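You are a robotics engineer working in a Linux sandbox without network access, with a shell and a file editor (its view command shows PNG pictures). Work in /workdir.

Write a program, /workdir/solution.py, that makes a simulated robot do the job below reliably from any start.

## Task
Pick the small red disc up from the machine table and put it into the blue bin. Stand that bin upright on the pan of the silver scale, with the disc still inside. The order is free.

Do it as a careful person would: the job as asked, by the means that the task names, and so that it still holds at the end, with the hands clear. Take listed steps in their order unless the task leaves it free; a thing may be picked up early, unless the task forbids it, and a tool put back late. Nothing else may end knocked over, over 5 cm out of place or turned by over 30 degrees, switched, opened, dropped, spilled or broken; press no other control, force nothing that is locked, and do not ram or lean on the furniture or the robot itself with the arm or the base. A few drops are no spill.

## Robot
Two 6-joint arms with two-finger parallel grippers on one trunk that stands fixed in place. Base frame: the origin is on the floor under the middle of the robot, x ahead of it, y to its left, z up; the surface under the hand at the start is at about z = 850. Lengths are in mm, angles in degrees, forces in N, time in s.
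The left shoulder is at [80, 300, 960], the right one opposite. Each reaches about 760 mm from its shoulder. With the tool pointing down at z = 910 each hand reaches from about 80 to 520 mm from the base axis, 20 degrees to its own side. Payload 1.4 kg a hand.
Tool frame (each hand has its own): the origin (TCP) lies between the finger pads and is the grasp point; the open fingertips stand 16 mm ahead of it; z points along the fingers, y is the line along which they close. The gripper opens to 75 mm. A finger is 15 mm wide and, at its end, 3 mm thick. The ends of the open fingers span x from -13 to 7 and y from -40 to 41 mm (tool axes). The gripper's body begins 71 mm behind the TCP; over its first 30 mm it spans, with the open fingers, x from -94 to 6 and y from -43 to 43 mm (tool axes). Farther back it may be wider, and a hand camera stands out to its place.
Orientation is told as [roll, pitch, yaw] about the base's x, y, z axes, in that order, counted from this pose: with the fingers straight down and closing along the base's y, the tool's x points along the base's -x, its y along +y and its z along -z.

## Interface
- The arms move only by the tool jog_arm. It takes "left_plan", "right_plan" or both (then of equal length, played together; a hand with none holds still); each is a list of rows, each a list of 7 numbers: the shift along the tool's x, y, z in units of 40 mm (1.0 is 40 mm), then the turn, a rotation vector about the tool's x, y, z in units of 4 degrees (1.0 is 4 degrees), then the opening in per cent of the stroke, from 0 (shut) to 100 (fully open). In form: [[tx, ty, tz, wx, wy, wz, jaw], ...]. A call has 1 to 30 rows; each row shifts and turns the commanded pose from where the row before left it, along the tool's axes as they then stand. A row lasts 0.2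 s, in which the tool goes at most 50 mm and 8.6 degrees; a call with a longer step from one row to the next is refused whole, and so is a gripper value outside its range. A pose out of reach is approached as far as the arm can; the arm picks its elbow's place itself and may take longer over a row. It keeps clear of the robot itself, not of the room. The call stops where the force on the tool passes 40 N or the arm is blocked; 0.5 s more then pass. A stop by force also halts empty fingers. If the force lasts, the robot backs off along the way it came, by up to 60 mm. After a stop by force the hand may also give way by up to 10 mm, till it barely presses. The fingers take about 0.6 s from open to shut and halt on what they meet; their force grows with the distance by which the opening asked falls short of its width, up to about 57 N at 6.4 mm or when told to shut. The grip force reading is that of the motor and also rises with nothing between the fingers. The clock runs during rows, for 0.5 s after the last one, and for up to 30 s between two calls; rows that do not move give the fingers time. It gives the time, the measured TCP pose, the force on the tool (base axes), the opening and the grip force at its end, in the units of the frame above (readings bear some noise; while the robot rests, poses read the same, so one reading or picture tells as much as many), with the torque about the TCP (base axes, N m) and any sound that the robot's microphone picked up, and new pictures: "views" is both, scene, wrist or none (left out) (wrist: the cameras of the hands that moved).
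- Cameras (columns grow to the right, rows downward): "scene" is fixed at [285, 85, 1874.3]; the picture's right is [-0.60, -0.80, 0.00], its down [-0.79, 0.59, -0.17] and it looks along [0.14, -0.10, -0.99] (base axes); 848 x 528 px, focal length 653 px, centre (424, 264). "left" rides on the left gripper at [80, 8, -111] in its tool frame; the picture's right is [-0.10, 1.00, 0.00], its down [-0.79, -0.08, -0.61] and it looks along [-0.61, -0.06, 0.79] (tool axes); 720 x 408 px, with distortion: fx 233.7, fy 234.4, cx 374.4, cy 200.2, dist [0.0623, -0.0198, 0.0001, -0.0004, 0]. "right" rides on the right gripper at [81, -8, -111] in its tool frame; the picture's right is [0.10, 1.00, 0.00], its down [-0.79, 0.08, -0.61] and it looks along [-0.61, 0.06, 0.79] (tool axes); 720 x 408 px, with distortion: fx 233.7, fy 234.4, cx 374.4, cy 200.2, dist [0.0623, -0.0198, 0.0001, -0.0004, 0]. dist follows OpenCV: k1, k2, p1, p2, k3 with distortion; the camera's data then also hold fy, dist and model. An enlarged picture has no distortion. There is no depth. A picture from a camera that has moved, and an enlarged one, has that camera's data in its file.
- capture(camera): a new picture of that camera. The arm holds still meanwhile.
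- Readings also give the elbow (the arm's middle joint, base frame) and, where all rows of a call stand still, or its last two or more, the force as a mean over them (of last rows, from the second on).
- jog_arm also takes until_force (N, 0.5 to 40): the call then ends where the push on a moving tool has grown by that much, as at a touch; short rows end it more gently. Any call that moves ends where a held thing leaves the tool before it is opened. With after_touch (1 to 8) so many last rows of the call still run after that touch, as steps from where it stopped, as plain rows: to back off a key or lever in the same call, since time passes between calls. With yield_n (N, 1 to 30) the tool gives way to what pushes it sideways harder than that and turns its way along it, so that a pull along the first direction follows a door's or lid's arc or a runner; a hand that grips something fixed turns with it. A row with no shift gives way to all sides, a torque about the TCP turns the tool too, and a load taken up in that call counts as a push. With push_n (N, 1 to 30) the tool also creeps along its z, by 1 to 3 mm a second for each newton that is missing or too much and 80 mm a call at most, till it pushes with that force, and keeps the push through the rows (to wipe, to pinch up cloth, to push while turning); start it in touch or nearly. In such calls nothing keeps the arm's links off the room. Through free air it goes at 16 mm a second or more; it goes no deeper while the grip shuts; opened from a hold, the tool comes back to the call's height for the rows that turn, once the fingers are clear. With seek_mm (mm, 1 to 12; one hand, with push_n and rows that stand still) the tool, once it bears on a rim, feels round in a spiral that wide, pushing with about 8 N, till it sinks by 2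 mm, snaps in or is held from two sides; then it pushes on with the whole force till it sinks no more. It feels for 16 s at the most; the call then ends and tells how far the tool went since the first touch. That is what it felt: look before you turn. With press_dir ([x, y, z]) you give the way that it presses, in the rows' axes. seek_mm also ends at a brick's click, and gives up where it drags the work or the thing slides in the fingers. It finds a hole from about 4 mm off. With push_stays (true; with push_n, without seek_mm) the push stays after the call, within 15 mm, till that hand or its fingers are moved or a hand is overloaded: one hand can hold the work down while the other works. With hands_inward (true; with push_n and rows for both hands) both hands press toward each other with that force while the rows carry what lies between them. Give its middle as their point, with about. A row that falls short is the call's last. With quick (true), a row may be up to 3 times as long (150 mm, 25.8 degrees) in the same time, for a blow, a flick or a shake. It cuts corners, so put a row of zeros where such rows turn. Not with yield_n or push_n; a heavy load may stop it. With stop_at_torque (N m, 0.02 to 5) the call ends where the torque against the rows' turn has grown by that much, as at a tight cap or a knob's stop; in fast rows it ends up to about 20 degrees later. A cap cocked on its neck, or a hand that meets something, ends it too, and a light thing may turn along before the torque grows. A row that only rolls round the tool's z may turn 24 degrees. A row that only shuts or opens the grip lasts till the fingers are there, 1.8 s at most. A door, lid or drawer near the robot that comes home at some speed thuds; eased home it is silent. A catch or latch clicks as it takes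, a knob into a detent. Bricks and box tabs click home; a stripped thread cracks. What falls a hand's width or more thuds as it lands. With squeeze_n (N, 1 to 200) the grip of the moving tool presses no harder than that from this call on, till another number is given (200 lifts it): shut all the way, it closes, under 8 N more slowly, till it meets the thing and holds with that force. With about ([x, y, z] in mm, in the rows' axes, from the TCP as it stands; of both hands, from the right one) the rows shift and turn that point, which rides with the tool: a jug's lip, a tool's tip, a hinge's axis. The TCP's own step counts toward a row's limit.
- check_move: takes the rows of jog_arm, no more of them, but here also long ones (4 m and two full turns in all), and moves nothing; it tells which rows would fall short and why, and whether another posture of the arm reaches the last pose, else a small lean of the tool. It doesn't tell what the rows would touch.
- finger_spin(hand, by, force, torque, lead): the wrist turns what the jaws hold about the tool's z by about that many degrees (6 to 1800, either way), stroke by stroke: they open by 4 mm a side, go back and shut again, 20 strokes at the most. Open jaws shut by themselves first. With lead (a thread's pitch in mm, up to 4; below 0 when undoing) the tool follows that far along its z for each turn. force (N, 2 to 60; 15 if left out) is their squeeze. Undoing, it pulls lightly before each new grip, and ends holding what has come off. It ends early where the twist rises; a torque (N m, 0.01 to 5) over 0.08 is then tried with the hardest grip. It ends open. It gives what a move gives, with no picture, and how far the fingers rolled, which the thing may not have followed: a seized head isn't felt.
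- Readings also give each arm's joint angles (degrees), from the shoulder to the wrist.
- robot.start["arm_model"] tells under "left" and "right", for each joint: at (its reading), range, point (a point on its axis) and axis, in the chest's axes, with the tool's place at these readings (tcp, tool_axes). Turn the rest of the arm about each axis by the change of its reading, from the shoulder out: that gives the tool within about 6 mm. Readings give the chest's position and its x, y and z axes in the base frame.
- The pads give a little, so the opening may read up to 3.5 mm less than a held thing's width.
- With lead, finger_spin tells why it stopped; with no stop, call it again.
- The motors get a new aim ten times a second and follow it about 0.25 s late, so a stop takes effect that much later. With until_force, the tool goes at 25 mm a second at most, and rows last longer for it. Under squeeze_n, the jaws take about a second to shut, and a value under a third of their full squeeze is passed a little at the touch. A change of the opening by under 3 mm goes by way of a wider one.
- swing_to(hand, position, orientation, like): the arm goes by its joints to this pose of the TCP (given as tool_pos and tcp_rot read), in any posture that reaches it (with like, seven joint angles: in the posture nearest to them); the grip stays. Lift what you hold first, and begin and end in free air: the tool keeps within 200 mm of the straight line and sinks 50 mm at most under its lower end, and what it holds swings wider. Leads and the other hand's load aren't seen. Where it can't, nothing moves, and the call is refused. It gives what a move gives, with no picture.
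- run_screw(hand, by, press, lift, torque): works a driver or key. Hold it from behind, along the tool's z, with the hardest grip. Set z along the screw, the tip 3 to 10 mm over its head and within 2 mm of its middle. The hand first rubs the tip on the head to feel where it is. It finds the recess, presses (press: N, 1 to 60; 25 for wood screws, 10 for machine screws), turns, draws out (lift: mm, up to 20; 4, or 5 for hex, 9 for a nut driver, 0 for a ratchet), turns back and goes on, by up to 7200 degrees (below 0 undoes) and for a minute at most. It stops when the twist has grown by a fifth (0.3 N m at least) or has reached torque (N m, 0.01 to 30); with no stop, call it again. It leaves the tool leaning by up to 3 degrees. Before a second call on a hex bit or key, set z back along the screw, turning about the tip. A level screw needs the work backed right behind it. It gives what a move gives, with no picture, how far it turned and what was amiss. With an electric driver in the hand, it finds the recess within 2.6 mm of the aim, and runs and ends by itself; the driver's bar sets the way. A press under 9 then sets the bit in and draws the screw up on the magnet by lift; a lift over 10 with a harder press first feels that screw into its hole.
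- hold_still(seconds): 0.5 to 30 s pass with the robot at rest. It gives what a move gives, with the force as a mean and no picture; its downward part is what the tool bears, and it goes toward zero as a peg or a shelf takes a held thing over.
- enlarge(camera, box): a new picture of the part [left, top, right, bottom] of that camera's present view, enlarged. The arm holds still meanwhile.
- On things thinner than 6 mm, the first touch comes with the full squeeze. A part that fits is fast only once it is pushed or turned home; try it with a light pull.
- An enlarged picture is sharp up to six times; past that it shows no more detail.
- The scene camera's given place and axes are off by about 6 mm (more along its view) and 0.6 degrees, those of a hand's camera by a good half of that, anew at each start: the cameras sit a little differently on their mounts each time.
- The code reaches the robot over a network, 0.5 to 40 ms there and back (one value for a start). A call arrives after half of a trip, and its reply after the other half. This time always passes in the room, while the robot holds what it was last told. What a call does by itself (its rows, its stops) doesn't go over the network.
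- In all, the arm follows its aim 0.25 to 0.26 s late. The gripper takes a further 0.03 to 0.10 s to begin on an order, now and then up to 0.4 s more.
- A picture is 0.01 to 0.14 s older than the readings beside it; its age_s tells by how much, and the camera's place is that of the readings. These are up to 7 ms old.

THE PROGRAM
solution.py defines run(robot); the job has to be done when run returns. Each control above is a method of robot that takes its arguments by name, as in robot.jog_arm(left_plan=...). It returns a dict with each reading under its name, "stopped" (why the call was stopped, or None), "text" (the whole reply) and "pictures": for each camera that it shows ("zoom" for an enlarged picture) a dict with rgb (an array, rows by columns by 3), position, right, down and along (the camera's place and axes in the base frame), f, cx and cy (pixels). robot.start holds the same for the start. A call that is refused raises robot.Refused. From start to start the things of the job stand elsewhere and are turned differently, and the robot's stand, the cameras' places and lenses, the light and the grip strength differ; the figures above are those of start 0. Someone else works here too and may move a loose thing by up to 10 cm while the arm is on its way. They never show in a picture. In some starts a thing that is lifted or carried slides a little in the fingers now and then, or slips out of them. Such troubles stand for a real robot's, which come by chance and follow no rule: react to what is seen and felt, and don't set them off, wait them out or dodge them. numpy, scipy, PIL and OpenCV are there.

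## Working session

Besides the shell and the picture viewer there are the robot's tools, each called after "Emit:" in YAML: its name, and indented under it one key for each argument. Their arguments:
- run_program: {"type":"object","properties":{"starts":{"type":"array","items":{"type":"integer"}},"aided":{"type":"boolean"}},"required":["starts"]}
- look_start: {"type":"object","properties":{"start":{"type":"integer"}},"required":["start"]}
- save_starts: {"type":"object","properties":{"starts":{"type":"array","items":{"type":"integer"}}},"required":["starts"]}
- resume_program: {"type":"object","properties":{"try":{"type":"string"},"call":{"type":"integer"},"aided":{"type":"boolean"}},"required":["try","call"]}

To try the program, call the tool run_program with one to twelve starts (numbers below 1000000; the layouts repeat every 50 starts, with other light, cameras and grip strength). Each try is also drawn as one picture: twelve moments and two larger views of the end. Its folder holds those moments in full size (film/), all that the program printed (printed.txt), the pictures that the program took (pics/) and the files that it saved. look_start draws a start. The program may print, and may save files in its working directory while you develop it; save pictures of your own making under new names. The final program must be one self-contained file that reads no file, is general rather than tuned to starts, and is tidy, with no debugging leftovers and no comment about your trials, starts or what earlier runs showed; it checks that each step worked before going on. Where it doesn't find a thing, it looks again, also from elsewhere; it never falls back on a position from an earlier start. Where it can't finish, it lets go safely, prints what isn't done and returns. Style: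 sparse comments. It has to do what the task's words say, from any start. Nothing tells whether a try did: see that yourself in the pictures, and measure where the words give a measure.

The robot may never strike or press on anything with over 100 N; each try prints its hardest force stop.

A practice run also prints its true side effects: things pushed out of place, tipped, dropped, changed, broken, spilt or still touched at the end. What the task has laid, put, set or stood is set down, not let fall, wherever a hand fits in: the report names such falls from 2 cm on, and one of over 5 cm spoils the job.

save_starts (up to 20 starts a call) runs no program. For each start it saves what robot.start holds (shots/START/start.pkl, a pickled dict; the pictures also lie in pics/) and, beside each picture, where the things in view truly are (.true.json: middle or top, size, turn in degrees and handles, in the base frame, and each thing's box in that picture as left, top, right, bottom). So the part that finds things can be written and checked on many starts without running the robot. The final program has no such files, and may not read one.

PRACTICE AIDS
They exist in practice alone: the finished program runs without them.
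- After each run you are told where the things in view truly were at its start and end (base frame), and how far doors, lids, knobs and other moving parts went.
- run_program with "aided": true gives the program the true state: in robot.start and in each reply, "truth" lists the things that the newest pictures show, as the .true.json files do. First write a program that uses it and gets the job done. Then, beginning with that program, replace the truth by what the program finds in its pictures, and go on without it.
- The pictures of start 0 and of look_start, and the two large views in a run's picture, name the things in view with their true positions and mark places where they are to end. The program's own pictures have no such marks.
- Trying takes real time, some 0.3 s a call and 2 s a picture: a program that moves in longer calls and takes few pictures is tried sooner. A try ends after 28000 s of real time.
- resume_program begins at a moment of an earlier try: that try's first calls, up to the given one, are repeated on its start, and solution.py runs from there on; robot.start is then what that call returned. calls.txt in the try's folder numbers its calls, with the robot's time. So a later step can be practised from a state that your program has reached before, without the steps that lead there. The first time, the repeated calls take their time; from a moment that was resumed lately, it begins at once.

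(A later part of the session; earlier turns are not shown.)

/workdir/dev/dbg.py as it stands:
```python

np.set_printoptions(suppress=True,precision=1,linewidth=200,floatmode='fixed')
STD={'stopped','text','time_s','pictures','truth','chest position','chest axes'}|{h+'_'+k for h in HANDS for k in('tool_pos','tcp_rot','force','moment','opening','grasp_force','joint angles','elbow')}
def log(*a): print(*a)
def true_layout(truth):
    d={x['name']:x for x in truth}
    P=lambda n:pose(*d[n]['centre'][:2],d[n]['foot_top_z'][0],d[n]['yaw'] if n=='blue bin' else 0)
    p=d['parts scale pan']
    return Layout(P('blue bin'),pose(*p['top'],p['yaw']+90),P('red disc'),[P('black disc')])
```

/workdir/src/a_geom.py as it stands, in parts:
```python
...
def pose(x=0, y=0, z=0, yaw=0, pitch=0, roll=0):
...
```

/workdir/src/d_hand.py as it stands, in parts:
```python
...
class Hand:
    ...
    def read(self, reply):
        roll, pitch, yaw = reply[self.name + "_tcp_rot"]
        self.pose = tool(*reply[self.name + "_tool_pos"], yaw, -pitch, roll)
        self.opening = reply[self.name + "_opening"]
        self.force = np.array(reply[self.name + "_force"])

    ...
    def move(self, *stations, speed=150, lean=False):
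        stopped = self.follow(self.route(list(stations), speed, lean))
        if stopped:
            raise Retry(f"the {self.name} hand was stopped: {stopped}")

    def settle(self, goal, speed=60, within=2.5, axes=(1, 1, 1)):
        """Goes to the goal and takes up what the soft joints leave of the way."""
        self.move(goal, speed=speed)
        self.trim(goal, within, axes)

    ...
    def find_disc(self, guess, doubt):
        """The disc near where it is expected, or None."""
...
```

```bash
cd /workdir; ls; ls src dev runs; cat dev/mk.sh; cat src/a_geom.py
```

```text
dev
pics
runs
shots
solution.py
src
start0
dev:
binv.py
dbg.py
e1.py
e2.py
e3.py
e4.py
e5.py
fitshape.py
grip.py
inner.py
mk.sh
mont.py
mp.py
ratio.py
summ.py
t_plan.py
t_reach.py
t_scale.py
t_vis.py
tips0.py
xlib.py

runs:
003_start0
004_start0
004_start15
005_start0
006_start11
007_start29

src:
a_geom.py
b_plan.py
c_vision.py
d_hand.py
#!/bin/bash
cd /workdir; cat src/a_geom.py src/b_plan.py src/c_vision.py src/d_hand.py dev/dbg.py "$@" > solution.py
"""Puts the red disc into the blue bin and stands the bin on the pan of the scale.

The scene camera gives the layout, a hand's camera gives the last centimetres,
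and the next step is always chosen from a fresh look at the table.
Poses are 4x4 matrices; lengths are in mm and angles in degrees.
"""
import itertools
from dataclasses import dataclass

import cv2
import numpy as np
from scipy.ndimage import map_coordinates
from scipy.optimize import least_squares, minimize
from scipy.spatial.transform import Rotation

HANDS = {"left": 1, "right": -1}
TABLE_Z = 850.0
PAN_Z = TABLE_Z + 18
STROKE = 75.0
DISC_RADIUS = 20.0
BIN_RIM, BIN_FLOOR = 76.0, 3.0
FINGERS_DOWN = np.diag([-1.0, 1.0, -1.0, 1.0])


class Retry(Exception):
    """A step did not work; the table has to be looked at anew."""


# ---------------------------------------------------------------- geometry

def pose(x=0, y=0, z=0, yaw=0, pitch=0, roll=0):
    values = np.stack(np.broadcast_arrays(x, y, z, roll, pitch, yaw), -1).astype(float)
    flat = values.reshape(-1, 6)
    out = np.tile(np.eye(4), (len(flat), 1, 1))
    out[:, :3, :3] = Rotation.from_euler("xyz", flat[:, 3:], degrees=True).as_matrix()
    out[:, :3, 3] = flat[:, :3]
    return out.reshape(values.shape[:-1] + (4, 4))


def tool(x=0, y=0, z=0, yaw=0, tilt=0, roll=0):
    """A tool pose; tilt swings the fingers from straight down toward the heading yaw."""
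    return pose(x, y, z, yaw, -np.asarray(tilt), roll) @ FINGERS_DOWN


def apply(T, points):
    return np.asarray(points, float) @ np.swapaxes(T[..., :3, :3], -1, -2) + T[..., None, :3, 3]


def shifted(T, by):
    by = np.asarray(by, float)
    step = np.zeros(by.shape[:-1] + (4, 4))
    step[..., :3, 3] = by
    return T + step


def turned(T, rotvec):
    """T turned about its own origin by a rotation vector in base axes."""
    out = T.copy()
    out[..., :3, :3] = Rotation.from_rotvec(rotvec, degrees=True).as_matrix() @ T[..., :3, :3]
    return out


def turn_between(A, B):
    return Rotation.from_matrix(B[:3, :3] @ A[:3, :3].T).as_rotvec(degrees=True)


def yaw_of(T):
    return np.degrees(np.arctan2(T[..., 1, 0], T[..., 0, 0]))


def tilt_of(T):
    return np.degrees(np.arccos(np.clip(T[..., 2, 2], -1, 1)))


def apart(A, B):
    return np.linalg.norm(A[..., :2, 3] - B[..., :2, 3], axis=-1)


def wrap(angle, period=360):
    return (angle + period / 2) % period - period / 2


def grid(*axes):
    return np.array(list(itertools.product(*axes)), float).T


def prism(x0, x1, profile):
    return np.array([(x, y, z) for x in (x0, x1) for y, z in profile], float)


def ring(radius, z, count=48):
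    a = np.linspace(0, 2 * np.pi, count, endpoint=False)
    return np.stack([radius * np.cos(a), radius * np.sin(a), np.full(count, float(z))], 1)


def chain(corners, spacing=9.0):
    corners = np.asarray(corners, float)
    return np.vstack([np.linspace(a, b, int(np.linalg.norm(b - a) / spacing) + 1, endpoint=False)
                      for a, b in zip(corners, np.roll(corners, -1, 0))])


def box_distance(points, low, high):
    q = np.maximum(np.asarray(low) - points, points - np.asarray(high))
    return np.linalg.norm(np.maximum(q, 0), axis=-1) + np.minimum(q.max(-1), 0)


# ---------------------------------------------------------------- shapes
# The bin's origin is under its middle, with the low front toward -y.
# The scale's origin is in the middle of the pan, with the display toward -x.

def bin_pieces():
    side = [prism(43, 45.7, [(59.5, 0), (59.5, 75.5), (-52, 75.5), (-66, 42), (-66, 11), (-43, 0)]),
            prism(43, 52, [(66.5, 75.5), (66.5, 65.5), (-55.5, 65.5), (-52, 75.5)]),
            prism(43, 49.8, [(-52, 75.5), (-66, 42), (-62, 42), (-44, 65.5)])]
    return side + [piece * [-1, 1, 1] for piece in side] + [
        prism(-45.7, 45.7, [(59.5, 0), (59.5, 75.5), (57.5, 75.5), (57.5, 0)]),
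        prism(-52, 52, [(66.5, 75.5), (66.5, 65.5), (57.5, 65.5), (57.5, 75.5)]),
        prism(-45.7, 45.7, [(59.5, 0), (59.5, 40), (-66.5, 40), (-66.5, 11), (-43, 0)]),
        prism(-50, 50, [(-44, 0), (-44, 3), (56, 3), (56, 0)])]


BIN = bin_pieces()
BIN_BOX = (-52.5, -66.5, 0), (52.5, 66.5, BIN_RIM)
BIN_OUTLINE = chain([(-52.5, -66.5, 0), (52.5, -66.5, 0), (52.5, 66.5, 0), (-52.5, 66.5, 0)], 15)
DISC = [np.vstack([ring(20, 0.4), ring(20, 4.0), ring(19.2, 5.0)])]
SCALE_BOX = (-128, -85, -18), (92, 85, 0)


def hand_points(opening):
    """Points along the edges of the fingers, the gripper's body and its camera."""
    profile = chain([(7, 16), (-6, 16), (-43, -29), (-63, -44), (-94, -52), (-94, -64), (7, -64)])
    thickness = np.interp(profile[:, 1], [-48, -5, 16], [26, 8, 3])
    fingers = [np.stack([profile[:, 0], side * (opening / 2 + t), profile[:, 1]], 1)
               for side in (1, -1) for t in (0 * thickness, thickness)]
    body = chain([(8, -43, -68), (8, 43, -68), (-94, 43, -68), (-94, -43, -68)], 15)
    camera = grid((72, 102), (-20, 20), (-104, -134)).T
    stalk = np.linspace((0, 0, -116), (72, 0, -116), 5)
    return np.vstack(fingers + [body, camera, stalk])


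def bin_distance(points):
    x, y, z = np.moveaxis(points, -1, 0)
    walls = np.minimum(43 - abs(x), 57.5 - y)
    tub = np.minimum(y + 62, (z - BIN_FLOOR) * 0.9 + (y + 39) * 0.45)
    cavity = np.minimum(walls, np.maximum(tub, z - 42))
    return np.maximum(box_distance(points, *BIN_BOX), cavity)


def disc_distance(points):
    radial = np.linalg.norm(points[..., :2], axis=-1) - DISC_RADIUS
    return np.maximum(radial, points[..., 2] - 5)


def scale_distance(points):
    return box_distance(points, *SCALE_BOX)


def clearance(poses, points, distance, where):
    return distance(apply(np.linalg.inv(where) @ poses, points)).min(-1)


# ---------------------------------------------------------------- reach

def shoulder(hand):
    return np.array([60.0, 300.0 * HANDS[hand], 960.0])


def reach(hand, T):
    """How far a pose stays inside the arm's limits, in mm; a degree of a joint counts as 2 mm."""
    upper, fore, wrist, palm, offset = 264.0, 252.2, 73.9, 166.4, 44.0
    x, z = T[..., :3, 0], T[..., :3, 2]
    joint = T[..., :3, 3] - palm * z - offset * x - shoulder(hand)
    out = joint * [1, 1, 0]
    radius = np.linalg.norm(out, axis=-1)
    out = out / radius[..., None]
    up = np.array([0.0, 0.0, 1.0])
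    pitch = np.arctan2((z * out).sum(-1), -z[..., 2])
    sideways = np.arcsin(np.clip((z * np.cross(up, out)).sum(-1), -1, 1))
    r, h = radius - 20 - wrist * np.sin(pitch), joint[..., 2] + wrist * np.cos(pitch)
    span = np.hypot(r, h)
    elbow = np.arccos(np.clip((span ** 2 - upper ** 2 - fore ** 2) / (2 * upper * fore), -1, 1))
    lift = np.arctan2(r, h) - np.arctan2(fore * np.sin(elbow), upper + fore * np.cos(elbow))
    bend = np.degrees(np.pi - pitch - lift - elbow) - 13.75
    rest = -(out * np.cos(pitch)[..., None] + up * np.sin(pitch)[..., None])
    roll = np.degrees(np.arccos(np.clip((x * rest).sum(-1), -1, 1)))
    angles = np.minimum.reduce([88 - abs(bend), 118 - roll, 80 - np.degrees(abs(sideways)), 150 - np.degrees(elbow)])
    return np.minimum(upper + fore - span, 2 * angles)


def leaned(hand, T, margin=12.0):
    """The pose with the fingers swung outward just enough to be within reach."""
    out = (T[:3, 3] - shoulder(hand)) * [1, 1, 0]
    axis = np.cross(out, [0, 0, 1]) / np.linalg.norm(out)
    options = turned(np.tile(T, (61, 1, 1)), np.arange(61.0)[:, None] * axis)
    return options[np.argmax(np.minimum(reach(hand, options), margin))]
```

```bash
cd /workdir; cat src/b_plan.py
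```

```text
# ---------------------------------------------------------------- planning
# Every choice is the cheapest of many candidates; an impossible one costs infinity.

PICK_OPENING, RELEASE_OPENING, WALL_OPENING = 68.0, 48.0, 56.0
PINCH = np.array([3.0, 0.0, 16.0])
RELEASE_HEIGHT = 5.0
CARRY_HEIGHT = 42.0


@dataclass
class Layout:
    bin: np.ndarray
    scale: np.ndarray
    disc: np.ndarray
    others: list


@dataclass
class Choice:
    cost: float = np.inf
    hand: str = None
    grip: np.ndarray = None
    goal: np.ndarray = None


def cheapest(choices):
    return min(choices, key=lambda choice: choice.cost, default=Choice())


def shortfall(value, least, wanted):
    """0 at the wanted value or over it, 1 at the least, infinite below that."""
    return np.where(value < least, np.inf, np.clip((wanted - value) / (wanted - least), 0, 1) ** 2)


def reach_cost(hand, T):
    return 4 * shortfall(reach(hand, T), 8, 35)


def tips_at(x, y, z, yaw, tilt, roll=0):
    """Tool poses that put the fingertips at x, y with their lowest corner at height z."""
    T = tool(0, 0, 0, yaw, tilt, roll)
    corners = apply(T, grid((7, -6), (-23, 23), (16,)).T)
    pinch = apply(T, [PINCH])[..., 0, :]
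    return shifted(T, np.stack(np.broadcast_arrays(x - pinch[..., 0], y - pinch[..., 1], z - corners[..., 2].min(-1)), -1))


def room_cost(T, points, layout, things):
    """The cost of coming close to the table with the camera, or to the named things with any part."""
    camera = points[points[:, 0] > 60]
    cost = shortfall(apply(T, camera)[..., 2].min(-1) - TABLE_Z, 14, 35)
    near = {"bin": [(bin_distance, layout.bin, 9, 30)],
            "scale": [(scale_distance, layout.scale, 6, 20)],
            "others": [(disc_distance, other, 5, 18) for other in layout.others]}
    for name in things:
        for distance, where, least, wanted in near[name]:
            cost = cost + 2 * shortfall(clearance(T, points, distance, where), least, wanted)
    return cost


def plan_pick(hand, layout):
    """How this hand best takes the disc; the grip is given in base axes from the disc's foot."""
    yaw, tilt = grid(range(-170, 171, 10), range(10, 46, 5))
    grips = tips_at(0, 0, 0, yaw, tilt)
    T = shifted(grips, layout.disc[:3, 3])
    heading = np.degrees(np.arctan2(*(layout.disc[:3, 3] - shoulder(hand))[1::-1]))
    cost = reach_cost(hand, T) + ((tilt - 17) / 18) ** 2 + (wrap(yaw - heading) / 90) ** 2
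    open_ = np.isfinite(cost)
    points = hand_points(PICK_OPENING)
    cost[open_] += np.max([room_cost(T[open_] @ pose(z=-back), points, layout, ("bin", "scale", "others"))
                           for back in (0, 30, 60, 90)], 0)
    return Choice(cost.min(), hand, grips[cost.argmin()])


def release_poses():
    """For each attitude of the hand, the roomiest place to put the disc down in the bin."""
    points = hand_points(RELEASE_OPENING)
    x, y = grid(np.arange(-14, 15, 2), np.arange(-16, 31, 7.5))
    poses, costs = [], []
    for yaw, tilt, roll in grid((0, 180), (15, 20, 25, 30), range(-24, 25, 8)).T:
        T = tips_at(x, y, BIN_FLOOR + RELEASE_HEIGHT, yaw, tilt, roll)
        room = bin_distance(apply(T, points[points[:, 2] < -5])).min(-1)
        best = np.argmax(np.minimum(room, 23 - abs(x)) - 0.01 * abs(y - 5))
        poses.append(T[best])
        costs.append(3 * shortfall(room[best], 5, 11) + (roll / 24) ** 2)
    return np.array(poses), np.array(costs)


def entry_pose(hand, release):
    """Where the hand waits with the disc over the rim before it goes down."""
    return leaned(hand, shifted(release, [0, 0, BIN_RIM + 20]))


RELEASES, RELEASE_COSTS = release_poses()


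def release_costs(hand, bins):
    T = bins[..., None, :, :] @ RELEASES
    return RELEASE_COSTS + reach_cost(hand, T) + shortfall(reach(hand, shifted(T, [0, 0, 40])), 0, 20)


def plan_release(hand, bin_pose):
    cost = release_costs(hand, bin_pose)
    return Choice(cost.min(), hand, RELEASES[cost.argmin()])


def wall_grips():
    """The ways to pinch a side wall or the back wall of the bin, in the bin's frame."""
    wall, along, way, tilt = grid((-1, 0, 1), (-36, -18, 0, 18, 36), (0, 180), range(10, 76, 5))
    side = wall != 0
    depth = 12 - 4 * np.clip((tilt - 45) / 25, 0, 1)
    T = tool(np.where(side, 47.5 * wall, along * 0.5), np.where(side, along, 62), BIN_RIM - depth, way + 90 * side, tilt)
    points = hand_points(WALL_OPENING)
    room = np.min([bin_distance(apply(T @ pose(z=-back), points)).min(-1) for back in (0, 25, 50)], 0)
    cost = shortfall(room, 8, 16) + ((tilt - 22) / 28) ** 2 + 1.5 * (along / 36) ** 2 + 0.5 * ~side
    return T[np.isfinite(cost)], cost[np.isfinite(cost)]


WALL_GRIPS, WALL_GRIP_COSTS = wall_grips()


def holding_costs(hand, bins):
    """For each pose of the bin and each grip, the cost of holding it there and at carrying height."""
    T = bins[..., None, :, :] @ WALL_GRIPS
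    lifted = shifted(T, np.multiply.outer(TABLE_Z + CARRY_HEIGHT - bins[..., None, 2, 3], [0, 0, 1]))
    camera = apply(T, [(102, 0, -104), (102, 0, -134)])[..., 2].min(-1) - TABLE_Z
    return (reach_cost(hand, T) + shortfall(reach(hand, lifted), 2, 20) + shortfall(camera, 12, 35)
            + shortfall(reach(hand, T @ pose(z=-50)), 4, 20))


def carry_costs(hand, starts, goals):
    """Costs by start, goal and grip."""
    turn = wrap(yaw_of(goals)[None] - yaw_of(starts)[:, None])
    return (holding_costs(hand, starts)[:, None] + holding_costs(hand, goals)[None]
            + WALL_GRIP_COSTS + (turn[..., None] / 110) ** 2)


def plan_carry(start, goals, goal_costs):
    choices = []
    for hand in HANDS:
        cost = carry_costs(hand, start[None], goals)[0] + goal_costs[:, None]
        goal, grip = np.unravel_index(cost.argmin(), cost.shape)
        choices.append(Choice(cost.min(), hand, WALL_GRIPS[grip], goals[goal]))
    return cheapest(choices)


def pan_places(scale):
    """Poses of the bin on the pan; those in its middle and square to it cost least."""
    x, y, yaw = grid((0, -10), (0, -10, 10), range(0, 360, 15))
    return scale @ pose(x, y, 0, yaw), np.hypot(x, y) / 8 + (wrap(yaw, 90) / 30) ** 2


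def table_places(layout):
    """Free poses of the bin between the things, where there is sure to be table."""
    here = layout.bin[:2, 3]
    beside = apply(layout.scale, [(-35, 0, 0)])[0, :2]
    ends = [beside] + [thing[:2, 3] for thing in [layout.disc] + layout.others if thing is not None]
    spots = [here] + [here + (end - here) * share for end in ends for share in (0.2, 0.4, 0.6)]
    spots += [(spot + beside) / 2 for spot in spots[4:]]
    spot, yaw = grid(range(len(spots)), range(0, 360, 15))
    x, y = np.array(spots)[spot.astype(int)].T
    places = pose(x, y, TABLE_Z, yaw)
    cost = 2 * shortfall(clearance(places, BIN_OUTLINE, scale_distance, layout.scale), 12, 30)
    for thing in layout.others:
        cost += 2 * shortfall(clearance(places, BIN_OUTLINE, disc_distance, thing), 15, 35)
    if layout.disc is not None and not disc_in_bin(layout):
        cost += 2 * shortfall(box_distance(apply(np.linalg.inv(places), [layout.disc[:3, 3]])[:, 0], *BIN_BOX), 40, 90)
    depth = apply(np.linalg.inv(layout.scale) @ places, BIN_OUTLINE)[..., 0].max(-1)
    cost += shortfall(50 - depth, 0, 15)
    return places[np.isfinite(cost)], cost[np.isfinite(cost)]


def disc_in_bin(layout):
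    if layout.disc is None:
        return False
    x, y, _ = apply(np.linalg.inv(layout.bin), [layout.disc[:3, 3]])[0]
    return abs(x) < 43 and -62 < y < 58


def bin_on_pan(layout, slack=22):
    return apart(layout.bin, layout.scale) < slack and tilt_of(layout.bin) < 6


def plan_next(layout):
    """The next step: ("disc", pick), ("bin", carry), or (None, None) where there is no way on."""
    pans, pan_costs = pan_places(layout.scale)
    direct = plan_carry(layout.bin, pans, pan_costs)
    places, costs = table_places(layout)
    onward = np.min([(carry_costs(hand, places, pans) + pan_costs[:, None]).min((1, 2), initial=np.inf) for hand in HANDS], 0)
    if disc_in_bin(layout):
        staged = plan_carry(layout.bin, places, costs + onward + 3) if len(places) else Choice()
        best = cheapest([direct, staged])
        return ("bin", best) if np.isfinite(best.cost) else (None, None)

    picks = {hand: plan_pick(hand, layout) for hand in HANDS}
    totals = {hand: picks[hand].cost + plan_release(hand, layout.bin).cost for hand in HANDS}
    hand = min(totals, key=totals.get)
    places, costs = np.vstack([places, pans]), np.r_[costs + onward, pan_costs - 1]
    free = Layout(pose(z=-1000), layout.scale, layout.disc, layout.others)
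    costs += np.min([plan_pick(h, free).cost + release_costs(h, places).min(-1) for h in HANDS], 0)
    staged = plan_carry(layout.bin, places, costs + 2)
    print('   direct %.1f + %.1f staged %.1f'%(totals[hand],direct.cost,staged.cost),{h:round(float(picks[h].cost),1) for h in HANDS})
    if np.isfinite(totals[hand]) and totals[hand] + (0 if bin_on_pan(layout) else min(direct.cost, 20)) <= staged.cost:
        return "disc", picks[hand]
    return ("bin", staged) if np.isfinite(staged.cost) else (None, None)
```

```bash
cd /workdir; cat src/c_vision.py
```

```text
# ---------------------------------------------------------------- vision

class View:
    """An undistorted picture with its camera."""

    def __init__(self, picture, offset=0.0):
        self.rgb = np.asarray(picture["rgb"])
        self.origin = np.asarray(picture["position"], float) + offset
        self.axes = np.array([picture["right"], picture["down"], picture["along"]], float)
        self.f = float(picture["f"])
        self.centre = np.array([picture["cx"], picture["cy"]]) - 0.5

    def project(self, points):
        p = (np.asarray(points, float) - self.origin) @ self.axes.T
        return self.centre + self.f * p[..., :2] / np.maximum(p[..., 2:], 1.0)

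    def on_level(self, pixel, z):
        ray = np.append((np.asarray(pixel) - self.centre) / self.f, 1.0) @ self.axes
        return self.origin + ray * (z - self.origin[2]) / ray[2]

    def mm_per_pixel(self, point):
        return max((point - self.origin) @ self.axes[2], 1.0) / self.f

    def sample(self, points):
        pixels = self.project(points).astype(np.float32)
        return cv2.remap(self.rgb, pixels[..., 0], pixels[..., 1], cv2.INTER_LINEAR, borderMode=cv2.BORDER_REPLICATE)

    def from_above(self, frame, half_size, step):
        """The xy plane of a frame, with rows along x and columns along y."""
        x, y = np.meshgrid(*[np.arange(-h, h + step / 2, step) for h in half_size], indexing="ij")
        return self.sample(apply(frame, np.stack([x, y, 0 * x], -1)))


RED, BLUE = 0, 2


def purity(rgb, channel):
    smooth = cv2.GaussianBlur(rgb.astype(np.float32), (0, 0), 0.8)
    return (smooth[..., channel] - np.delete(smooth, channel, -1).max(-1)) / (smooth[..., channel] + 6)


def colour_mask(rgb, channel):
    mask = purity(rgb, channel) > 0.42
    if channel == RED:
        red, green, blue = np.moveaxis(rgb.astype(float), -1, 0)
        mask &= green - blue < 0.3 * (red - blue)
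    return cv2.morphologyEx(mask.astype(np.uint8), cv2.MORPH_CLOSE, np.ones((3, 3), np.uint8))


def blobs(view, channel, z):
    """Patches of a colour as (area in mm2, middle on the level z), the largest first."""
    _, _, stats, middles = cv2.connectedComponentsWithStats(colour_mask(view.rgb, channel))
    found = []
    for pixels, middle in zip(stats[1:, cv2.CC_STAT_AREA], middles[1:]):
        point = view.on_level(middle, z)
        if pixels >= 10 and 200 < point[0] < 950 and abs(point[1]) < 750:
            found.append((pixels * view.mm_per_pixel(point) ** 2, point))
    return sorted(found, key=lambda blob: -blob[0])


def colour_edge(view, channel):
    """Sub-pixel points on the sharp outer border of a colour."""
    level, mask = purity(view.rgb, channel), colour_mask(view.rgb, channel)
    contours = cv2.findContours(mask, cv2.RETR_EXTERNAL, cv2.CHAIN_APPROX_NONE)[0]
    largest = max(map(cv2.contourArea, contours), default=0)
    steps = np.arange(-4, 4.1, 0.5)
    edges = [np.zeros((0, 2))]
    for contour in contours:
        if cv2.contourArea(contour) < max(200, 0.04 * largest):
            continue
        points = contour[:, 0].astype(float)
        normals = (np.roll(points, -4, 0) - np.roll(points, 4, 0))[:, ::-1] * [-1, 1]
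        normals /= np.linalg.norm(normals, axis=1, keepdims=True) + 1e-9
        across = points[:, None] + normals[:, None] * steps[:, None]
        profile = map_coordinates(level, [across[..., 1], across[..., 0]], order=1, mode="nearest")
        inner, outer = profile[:, :3].mean(1, keepdims=True), profile[:, -3:].mean(1, keepdims=True)
        outer = np.maximum(outer, -0.1)
        offset = np.clip((profile - outer) / np.maximum(inner - outer, 1e-3), 0, 1).sum(1, keepdims=True) * 0.5 - 4.25
        inside = ((points > 4) & (points < np.array(mask.shape[::-1]) - 5)).all(1)
        edges.append((points + normals * offset)[inside & (inner - outer > 0.25)[:, 0]])
    return np.vstack(edges)


def outline_distance(view, pieces, T, pixels):
    """Signed distance in pixels from the outline of a union of convex pieces."""
    distance = np.full(len(pixels), np.inf)
    for piece in pieces:
        corners = view.project(apply(T, piece))
        hull = corners[cv2.convexHull(corners.astype(np.float32), returnPoints=False)[:, 0]]
        normals = (np.roll(hull, -1, 0) - hull)[:, ::-1] * [1, -1]
        normals /= np.linalg.norm(normals, axis=1, keepdims=True) + 1e-9
        distance = np.minimum(distance, (pixels @ normals.T - (hull * normals).sum(1)).max(1))
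    return distance


@dataclass
class Fit:
    pose: np.ndarray
    match: float = 0.0
    length: float = 0.0


def fit_outline(view, pieces, edge, guess, spread, scales=(8, 2, 0.6)):
    """Moves a shape till its outline lies on the edge; spread is the doubt in the guess (mm, tilt, yaw)."""
    if len(edge) < 40:
        return Fit(guess)
    size = view.mm_per_pixel(guess[:3, 3])
    sample = edge[np.linspace(0, len(edge) - 1, 200).astype(int)]
    doubt = np.repeat(spread, (3, 2, 1))

    def moved(x):
        return turned(shifted(guess, x[:3]), x[3:])

    def residuals(x, scale):
        miss = outline_distance(view, pieces, moved(x), sample) * size / scale
        return np.r_[np.sign(miss) * np.sqrt(np.log1p(miss ** 2)), x / doubt]

    x = np.zeros(6)
    for scale in scales:
        x = least_squares(residuals, x, args=(scale,), ftol=1e-3, xtol=1e-4, max_nfev=25).x
    miss = outline_distance(view, pieces, moved(x), sample) * size
    match = np.mean(np.exp(-0.5 * (miss / 0.8) ** 2))
    return Fit(moved(x), match, match * len(edge) * size)


def onto_level(view, T, z):
    """The pose slid along the line of sight to the height z."""
    return shifted(T, view.on_level(view.project(T[:3, 3]), z) - T[:3, 3])


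def dark_discs(view):
    """Dark round things of the red disc's size on the table."""
    step, frame, half = 2.0, pose(550, 0, TABLE_Z + 4), (300, 620)
    top = view.from_above(frame, half, step).max(-1).astype(np.float32)
    inner = cv2.dilate(top, cv2.getStructuringElement(cv2.MORPH_ELLIPSE, (15, 15)))
    around = np.sort([np.roll(top, np.round(p[:2] / step).astype(int), (0, 1)) for p in ring(27, 0, 16)], 0)[4]
    count, _, _, middles = cv2.connectedComponentsWithStats((inner < 0.65 * around).astype(np.uint8))
    return [shifted(frame, [*(middle[::-1] * step - half), -4]) for middle in middles[1:count]]


def scale_marks():
    """Points with normals on the scale's outline, its display and its button."""
    def rounded(middle, half, radius, spacing):
        a = np.radians(np.arange(0, 360, 15) + 7.5)
        arc = np.stack([np.cos(a), np.sin(a)], 1)
        points = chain(middle + np.sign(arc) * (np.array(half) - radius) + radius * arc, spacing)
        normals = (np.roll(points, -1, 0) - np.roll(points, 1, 0))[:, ::-1] * [1, -1]
        return points, normals / np.linalg.norm(normals, axis=1, keepdims=True)

    return rounded((-18, 0), (109.3, 84.3), 18, 4), rounded((-104, 0), (12, 30), 1, 4), rounded((-104, -55), (9, 9), 9, 4)


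SCALE_OUTLINE, SCALE_DISPLAY, SCALE_BUTTON = scale_marks()
PAN_POINTS = grid(range(-75, 60, 12), range(-66, 67, 12)).T


class EdgeMap:
    """The edges on the level of the pan around a point, as directions of doubled angle."""

    def __init__(self, view, middle, half_size, step, blur):
        self.step, self.corner = step, np.asarray(middle[:2]) - half_size
        top = view.from_above(pose(middle[0], middle[1], PAN_Z), half_size, step)
        dx, dy = np.gradient(cv2.GaussianBlur(np.log(top.astype(np.float32).mean(-1) + 15), (0, 0), 0.6))
        weight = 1 / (dx ** 2 + dy ** 2 + 0.025 ** 2)
        self.field = [cv2.GaussianBlur(part * weight, (0, 0), blur) for part in (dx ** 2 - dy ** 2, 2 * dx * dy)]
        bare = 1 - cv2.dilate(colour_mask(top, BLUE), np.ones((7, 7), np.uint8))
        self.clutter = cv2.GaussianBlur(((dx ** 2 + dy ** 2) * weight * bare) ** 2, (0, 0), 6 / step)

    def at(self, image, points):
        return map_coordinates(image, np.moveaxis((points - self.corner) / self.step, -1, 0), order=1, mode="nearest")

    def support(self, marks, x, y, yaw):
        turn = pose(yaw=yaw)[:2, :2]
        points, (nx, ny) = marks[0] @ turn.T + [x, y], turn @ marks[1].T
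        return np.mean(self.at(self.field[0], points) * (nx ** 2 - ny ** 2) + self.at(self.field[1], points) * 2 * nx * ny)

    def score(self, place):
        clutter = self.at(self.clutter, PAN_POINTS @ pose(yaw=place[2])[:2, :2].T + place[:2]).mean()
        return sum(weight * self.support(marks, *place)
                   for weight, marks in ((0.6, SCALE_OUTLINE), (0.2, SCALE_DISPLAY), (0.2, SCALE_BUTTON))) - clutter

    def refine(self, place, size):
        simplex = np.vstack([place, place + np.diag([size, size, size / 2])])
        best = minimize(lambda p: -self.score(p), place, method="Nelder-Mead",
                        options={"initial_simplex": simplex, "xatol": 0.2, "fatol": 1e-3})
        return -best.fun, best.x


def scale_guesses(view):
    """Scores and places (x, y, yaw) where the picture may show the scale, the likeliest first."""
    edges = EdgeMap(view, (600, 0), (400, 660), 2.0, 1.2)
    middle, reach_px = np.array([-18.0, 0.0]), 72
    clutter = cv2.blur(edges.clutter, (55, 55))[reach_px:-reach_px, reach_px:-reach_px]
    peaks = []
    for yaw in range(0, 180, 4):
        turn = pose(yaw=yaw)[:2, :2]
        cells = tuple(np.round((SCALE_OUTLINE[0] - middle) @ turn.T / edges.step).astype(int).T + reach_px)
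        nx, ny = turn @ SCALE_OUTLINE[1].T
        response = -0.7 * clutter
        for field, weights in zip(edges.field, (nx ** 2 - ny ** 2, 2 * nx * ny)):
            kernel = np.zeros((2 * reach_px + 1,) * 2, np.float32)
            np.add.at(kernel, cells, weights / len(weights))
            response = response + cv2.matchTemplate(field, kernel, cv2.TM_CCORR)
        for cell in np.argwhere((response == cv2.dilate(response, np.ones((9, 9), np.uint8))) & (response > 0.1)):
            peaks.append((response[tuple(cell)], edges.corner + (cell + reach_px) * edges.step, yaw))
    places = [np.append(centre - pose(yaw=yaw + flip)[:2, :2] @ middle, yaw + flip)
              for _, centre, yaw in sorted(peaks, key=lambda peak: -peak[0])[:40] for flip in (0, 180)]
    places = sorted(places, key=lambda place: -edges.score(place))[:6]
    return sorted((edges.refine(place, 3) for place in places), key=lambda fit: -fit[0])


def fingertips(view, tcp, opening):
    """Where the two fingertips show on the plane of the fingers' straight edge, or None."""
    step, tips = 0.2, []
    for side in (-1, 1):
        y, z = np.meshgrid(side * (opening / 2 + 1) + np.arange(-20, 20, step), np.arange(-18, 28, step))
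        rgb = view.sample(apply(tcp, np.stack([np.full_like(y, 7), y, z], -1))).astype(float)
        patch = rgb.max(-1) + 2 * np.maximum(np.ptp(rgb, axis=-1) - 15, 0)
        dark, light = np.percentile(patch[:40], 15), np.percentile(patch[130:], 30)
        _, labels = cv2.connectedComponents((patch < (dark + light) / 2).astype(np.uint8))
        top = labels[0][labels[0] > 0]
        if light < 1.6 * dark or not len(top):
            return None
        finger = labels == np.bincount(top).argmax()
        widths = finger.sum(1) * step
        end = np.flatnonzero(widths > 1.2).max()
        if not (90 < end < len(widths) - 10 and widths[end - 8] < 6 and 4 < widths[end - 50] < 13):
            return None
        tips.append((7, y[end - 8][finger[end - 8]].mean(), z[end, 0]))
    return np.array(tips)
```

```bash
cd /workdir; cat src/d_hand.py; cat dev/dbg.py; cat dev/e4.py; cat dev/e5.py
```

```text
# ---------------------------------------------------------------- arms and cameras

def zoom(robot, camera, wide, points, offset=0.0):
    """An enlarged picture that holds the points; wide is that camera's plain view."""
    pixels, size = wide.project(points), np.array(wide.rgb.shape[1::-1])
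    low = np.clip(pixels.min(0), 0, size - 40)
    high = np.clip(pixels.max(0), low + 40, size)
    reply = robot.enlarge(camera=camera, box=[int(v) for v in (*low, *high)])
    return View(reply["pictures"]["zoom"], offset)


def around(T, low, high, margin):
    return apply(T, grid(*zip(np.asarray(low) - margin, np.asarray(high) + margin)).T)


def attitude(T):
    """The arguments of tool() that give this pose."""
    roll, pitch, yaw = Rotation.from_matrix((T @ FINGERS_DOWN)[:3, :3]).as_euler("xyz", degrees=True)
    return np.array([*T[:3, 3], yaw, -pitch, roll])


class Hand:
    """One arm. Its poses are those of its readings, and so are the poses that its camera finds."""

    def __init__(self, robot, name):
        self.robot, self.name = robot, name
        self.read(robot.start)
        self.command = self.pose
        self.jaw = min(self.opening, STROKE)
        self.picture = robot.start["pictures"][name]
        self.pose_at_start = self.pose
        self.lens_error = None

    def read(self, reply):
        roll, pitch, yaw = reply[self.name + "_tcp_rot"]
        self.pose = tool(*reply[self.name + "_tool_pos"], yaw, -pitch, roll)
        self.opening = reply[self.name + "_opening"]
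        self.force = np.array(reply[self.name + "_force"])

    def follow(self, path, **options):
        """Runs through the poses, one a row; returns why it stopped, or None."""
        for first in range(0, len(path), 30):
            rows = []
            for T in path[first:first + 30]:
                step = np.linalg.inv(self.command) @ T
                turn = Rotation.from_matrix(step[:3, :3]).as_rotvec(degrees=True)
                rows.append([float(v) for v in (*step[:3, 3] / 40, *turn / 4, 100 * self.jaw / STROKE)])
                self.command = T
            reply = self.robot.jog_arm(**{self.name + "_plan": rows}, **options)
            self.read(reply)
            self.reply = reply
            log('  ', self.name, 't', reply['time_s'], len(rows), 'cmd', attitude(self.command), 'err', attitude(self.pose) - attitude(self.command), 'F', self.force, 'op', self.opening, reply[self.name + '_grasp_force'], reply['stopped'] or '', [(k, v) for k, v in reply.items() if k not in STD and 'allow' not in k] or '')
            if reply["stopped"] or np.linalg.norm((self.pose - self.command)[:3, 3]) > 25:
                self.command = self.pose
                return reply["stopped"] or "the arm fell short"
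        return None

    def route(self, stations, speed, lean):
        """Rows along straight lines through the stations, easing in and out."""
        keys = [attitude(T) for T in [self.command] + stations]
        fine = np.vstack([np.linspace(a, b, 30) for a, b in zip(keys, keys[1:])])
        if lean:
            fine = np.array([attitude(leaned(self.name, tool(*key))) for key in fine])
            fine = np.vstack([keys[0], fine, keys[-1]])
        steps = np.diff(fine, axis=0)
        rows = np.maximum(np.linalg.norm(steps[:, :3], axis=1) / (0.2 * speed), abs(steps[:, 3:]).sum(1) / 6)
        clock = np.r_[0, np.cumsum(rows + 1e-9)]
        pace = np.ones(int(np.ceil(clock[-1])) + 1)
        pace[[0, -1]] = 0.5
        ticks = np.cumsum(pace) / pace.sum() * clock[-1]
        return list(tool(*[np.interp(ticks, clock, column) for column in fine.T]))

    def move(self, *stations, speed=150, lean=False):
        stopped = self.follow(self.route(list(stations), speed, lean))
        if stopped:
            raise Retry(f"the {self.name} hand was stopped: {stopped}")

    def settle(self, goal, speed=60, within=2.5, axes=(1, 1, 1)):
        """Goes to the goal and takes up what the soft joints leave of the way."""
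        self.move(goal, speed=speed)
        self.trim(goal, within, axes)

    def trim(self, goal, within, axes=(1, 1, 1)):
        for _ in range(5):
            miss = (goal - self.pose)[:3, 3] * axes
            if np.linalg.norm(miss) < within:
                break
            self.move(shifted(self.command, 0.9 * miss), speed=60)

    def grip(self, opening, **options):
        self.jaw = opening
        return self.follow([self.command] * 3, **options)

    def lowest(self, T):
        return apply(T, hand_points(STROKE))[:, 2].min()

    def over(self, T, level):
        """The pose raised, and leaned where need be, till all of the hand is over a level."""
        raised = T
        for _ in range(3):
            T = shifted(T, [0, 0, max(level - self.lowest(raised), 0)])
            raised = leaned(self.name, T)
        return raised

    def travel(self, goal, level, speed=170):
        self.move(self.over(self.command, level), self.over(goal, level), goal, speed=speed, lean=True)

    def wide_view(self):
        motion = self.pose @ np.linalg.inv(self.pose_at_start)
        view = View(self.picture)
        view.origin, view.axes = apply(motion, [view.origin])[0], view.axes @ motion[:3, :3].T
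        return view

    def look(self, points):
        error = np.zeros(3) if self.lens_error is None else self.pose[:3, :3] @ self.lens_error
        return zoom(self.robot, self.name, self.wide_view(), points, error)

    def calibrate(self):
        """Finds where the camera really sits from where it shows the fingertips."""
        if self.lens_error is not None:
            return
        view = self.look(around(self.pose, (7, -40, -15), (7, 40, 25), np.array([0, 25, 10])))
        seen = fingertips(view, self.pose, self.opening)
        if seen is None:
            return
        lens = apply(np.linalg.inv(self.pose), [view.origin])[0]
        true = np.array([(7, side * (self.opening / 2 + 0.9), 13.7) for side in (-1, 1)])
        across = [np.eye(3) - np.outer(ray, ray) / (ray @ ray) for ray in seen - lens]
        error = np.linalg.solve(sum(across), sum(a @ (tip - lens) for a, tip in zip(across, true)))
        log('lens', self.name, error)
        if np.linalg.norm(error) < 22:
            self.lens_error = error

    def edge(self, view, channel, holding_disc=False):
        """The border of a colour, without the stretches where the hand hides it."""
        points = hand_points(self.opening)
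        near = points[(points[:, 0] < 10) & (points[:, 2] > -70)]
        pieces = [near[(near[:, 1] * side > 0) & (near[:, 2] > -65)] for side in (-1, 1)] + [near[near[:, 2] < -55]]
        edge = colour_edge(view, channel)
        if not len(edge):
            return edge
        margin = (3 if self.lens_error is not None else 8) / view.mm_per_pixel(self.pose[:3, 3])
        free = outline_distance(view, pieces, self.pose, edge) > margin
        if holding_disc:
            red = cv2.dilate(colour_mask(view.rgb, RED), np.ones((15, 15), np.uint8))
            free &= map_coordinates(red, edge.T[::-1], order=0) == 0
        return edge[free]

    def find_disc(self, guess, doubt):
        """The disc near where it is expected, or None."""
        view = self.look(around(guess, (-20, -20, 0), (20, 20, 0), np.array([doubt, doubt, 5])))
        spots = [point for area, point in blobs(view, RED, guess[2, 3] + 3) if area > 300]
        if not spots:
            return None
        spot = min(spots, key=lambda point: np.linalg.norm(point - guess[:3, 3]))
        edge = self.edge(view, RED)
        edge = edge[np.linalg.norm(edge - view.project(spot), axis=1) * view.mm_per_pixel(spot) < 40]
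        fit = fit_outline(view, DISC, edge, shifted(guess, spot - [0, 0, 3] - guess[:3, 3]), (25, 5, 0.1), (3, 0.5))
        log('disc', fit.pose[:3, 3], turn_between(np.eye(4), fit.pose), '%.2f %.0f' % (fit.match, fit.length))
        return fit.pose if fit.match > 0.7 and fit.length > 55 else None

    def find_bin(self, guess, spread, holding_disc=False):
        """The bin near where it is expected, or None."""
        view = self.look(around(guess, *BIN_BOX, spread[0]))
        scales = (25, 8, 2, 0.6) if spread[0] > 10 else (4, 1.5, 0.6)
        fit = fit_outline(view, BIN, self.edge(view, BLUE, holding_disc), guess, spread, scales)
        log('bin', fit.pose[:3, 3], Rotation.from_matrix(fit.pose[:3, :3] @ pose(yaw=-yaw_of(fit.pose))[:3, :3]).as_rotvec(degrees=True), '%.1f %.2f %.0f' % (yaw_of(fit.pose), fit.match, fit.length))
        return fit.pose if fit.match > 0.5 and fit.length > 100 else None

np.set_printoptions(suppress=True,precision=1,linewidth=200,floatmode='fixed')
STD={'stopped','text','time_s','pictures','truth','chest position','chest axes'}|{h+'_'+k for h in HANDS for k in('tool_pos','tcp_rot','force','moment','opening','grasp_force','joint angles','elbow')}
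def log(*a): print(*a)
def true_layout(truth):
    d={x['name']:x for x in truth}
    P=lambda n:pose(*d[n]['centre'][:2],d[n]['foot_top_z'][0],d[n]['yaw'] if n=='blue bin' else 0)
    p=d['parts scale pan']
    return Layout(P('blue bin'),pose(*p['top'],p['yaw']+90),P('red disc'),[P('black disc')])

def run(robot):
    L=true_layout(robot.start['truth'])
    H={h:Hand(robot,h) for h in HANDS}
    level=TABLE_Z+BIN_RIM+30
    for h in H.values(): h.travel(leaned(h.name,tool(270,440*HANDS[h.name],1000,20*HANDS[h.name],10)),level)
    c=cheapest([plan_pick(h,L) for h in HANDS]); h=H[c.hand]
    h.jaw=PICK_OPENING
    h.travel(L.disc@c.grip@pose(z=-85),level)
    h.calibrate()
    d=h.find_disc(L.disc,55)
    h.settle(d@c.grip@pose(z=-35))
    d=h.find_disc(d,15)
    h.settle(d@pose(z=10)@c.grip)
    d=h.find_disc(d,15)
    off=(h.command-h.pose)[:3,3]
    for z in (6,3,0,-3,-6,-9,-12):
        h.move(shifted(d@pose(z=z)@c.grip,off))
        e=h.find_disc(d,15)
        if e is not None: log('   tips over table',z,apply(np.linalg.inv(e)@h.pose,[(7,-35,16),(7,35,16)]).ravel())
    h.grip(0)
    h.find_disc(d,15)
    h.move(h.command@pose(z=-60))
    e=h.find_disc(h.pose@np.linalg.inv(c.grip),15)
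    log(robot.capture(camera='scene')['truth'][0])
    r=plan_release(h.name,L.bin)
    if not np.isfinite(r.cost): return
    h.travel(entry_pose(h.name,L.bin@r.grip),level)
    b=h.find_bin(L.bin,(25,5,3),True)
    h.settle(entry_pose(h.name,b@r.grip))
    b=h.find_bin(b,(8,2,2),True)
    for z in (45,20,0):
        h.settle(leaned(h.name,b@pose(z=z)@r.grip,5))
        e=h.find_bin(b,(8,2,2),True)
        if e is not None: b=e
    log([t for t in robot.capture(camera='scene')['truth'] if t['name'] in('red disc','blue bin')])
    h.grip(RELEASE_OPENING)
    h.move(entry_pose(h.name,b@r.grip),speed=80,lean=True)
    robot.capture(camera=h.name)

def run(robot):
    global log
    L=true_layout(robot.start['truth'])
    H={h:Hand(robot,h) for h in HANDS}
    level=TABLE_Z+BIN_RIM+30
    c=cheapest([plan_pick(h,L) for h in HANDS]); h=H[c.hand]
    h.calibrate()
    h.jaw=PICK_OPENING
    h.travel(L.disc@c.grip@pose(z=-85),level)
    h.calibrate()
    d=h.find_disc(L.disc,55)
    yaw=attitude(c.grip)[3]
    log=lambda *a:None
    for tilt,beyond,sq in ((12,0,200),(12,4,200),(12,8,200),(12,12,200),(12,16,200),(12,-3,15),(12,16,15),(35,-3,15),(35,1,15),(35,5,15),(35,1,200)):
        g=tool(0,0,0,yaw,tilt); corner=apply(g,[(7,0,16)])[0]
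        g=shifted(g,-corner-beyond*np.array([np.cos(np.radians(yaw)),np.sin(np.radians(yaw)),0]))
        h.jaw=PICK_OPENING
        h.settle(d@pose(z=12)@g)
        d=h.find_disc(d,25)
        h.move(shifted(h.command,(d@g-h.pose)[:3,3]-[0,0,9]),speed=40)
        h.trim(d@g,1.0,(1,1,0))
        e=h.find_disc(d,15)
        def rel(e):
            if e is None: return None
            q=apply(np.linalg.inv(e)@h.pose,[(7,-20,16),(7,20,16)]); m=q.mean(0)
            return f"beyond {-(m[0]*np.cos(np.radians(yaw))+m[1]*np.sin(np.radians(yaw))):.1f} z {q[0,2]:.1f} {q[1,2]:.1f} op {h.opening} {h.reply[h.name+'_grasp_force']}"
        print(tilt,beyond,sq,'touch',rel(e))
        h.grip(0,squeeze_n=sq)
        held=np.linalg.inv(h.pose)@d
        st=h.follow(h.route([shifted(h.command,[0,0,28])],60,False))
        print('    lifted',rel(h.find_disc(h.pose@held,15)),st or '')
        h.reply=robot.hold_still(seconds=8); h.read(h.reply)
        print('    8 s   ',rel(h.find_disc(h.pose@held,15)))
        h.follow(h.route([shifted(h.command,[0,0,-22])],60,False))
        h.grip(PICK_OPENING)
        h.move(shifted(h.command,[0,0,25]))
        d=h.find_disc(d,50)
```

```bash
cd /workdir; sed -i 's/fit.match > 0.7 and fit.length > 55/fit.match > 0.7 and fit.length > 35/' src/d_hand.py
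python - <<'E'
s=open('dev/e5.py').read()
s=s.replace("""        d=h.find_disc(d,25)
""","""        e=h.find_disc(d,25)
        if e is None:
            h.move(h.command@pose(z=-70)); d=h.find_disc(d,110); h.settle(d@pose(z=12)@g); e=h.find_disc(d,25)
        d=e
""")
open('dev/e5.py','w').write(s)
E
dev/mk.sh dev/e5.py; python -c "import solution"
```

```text
(no output)
```

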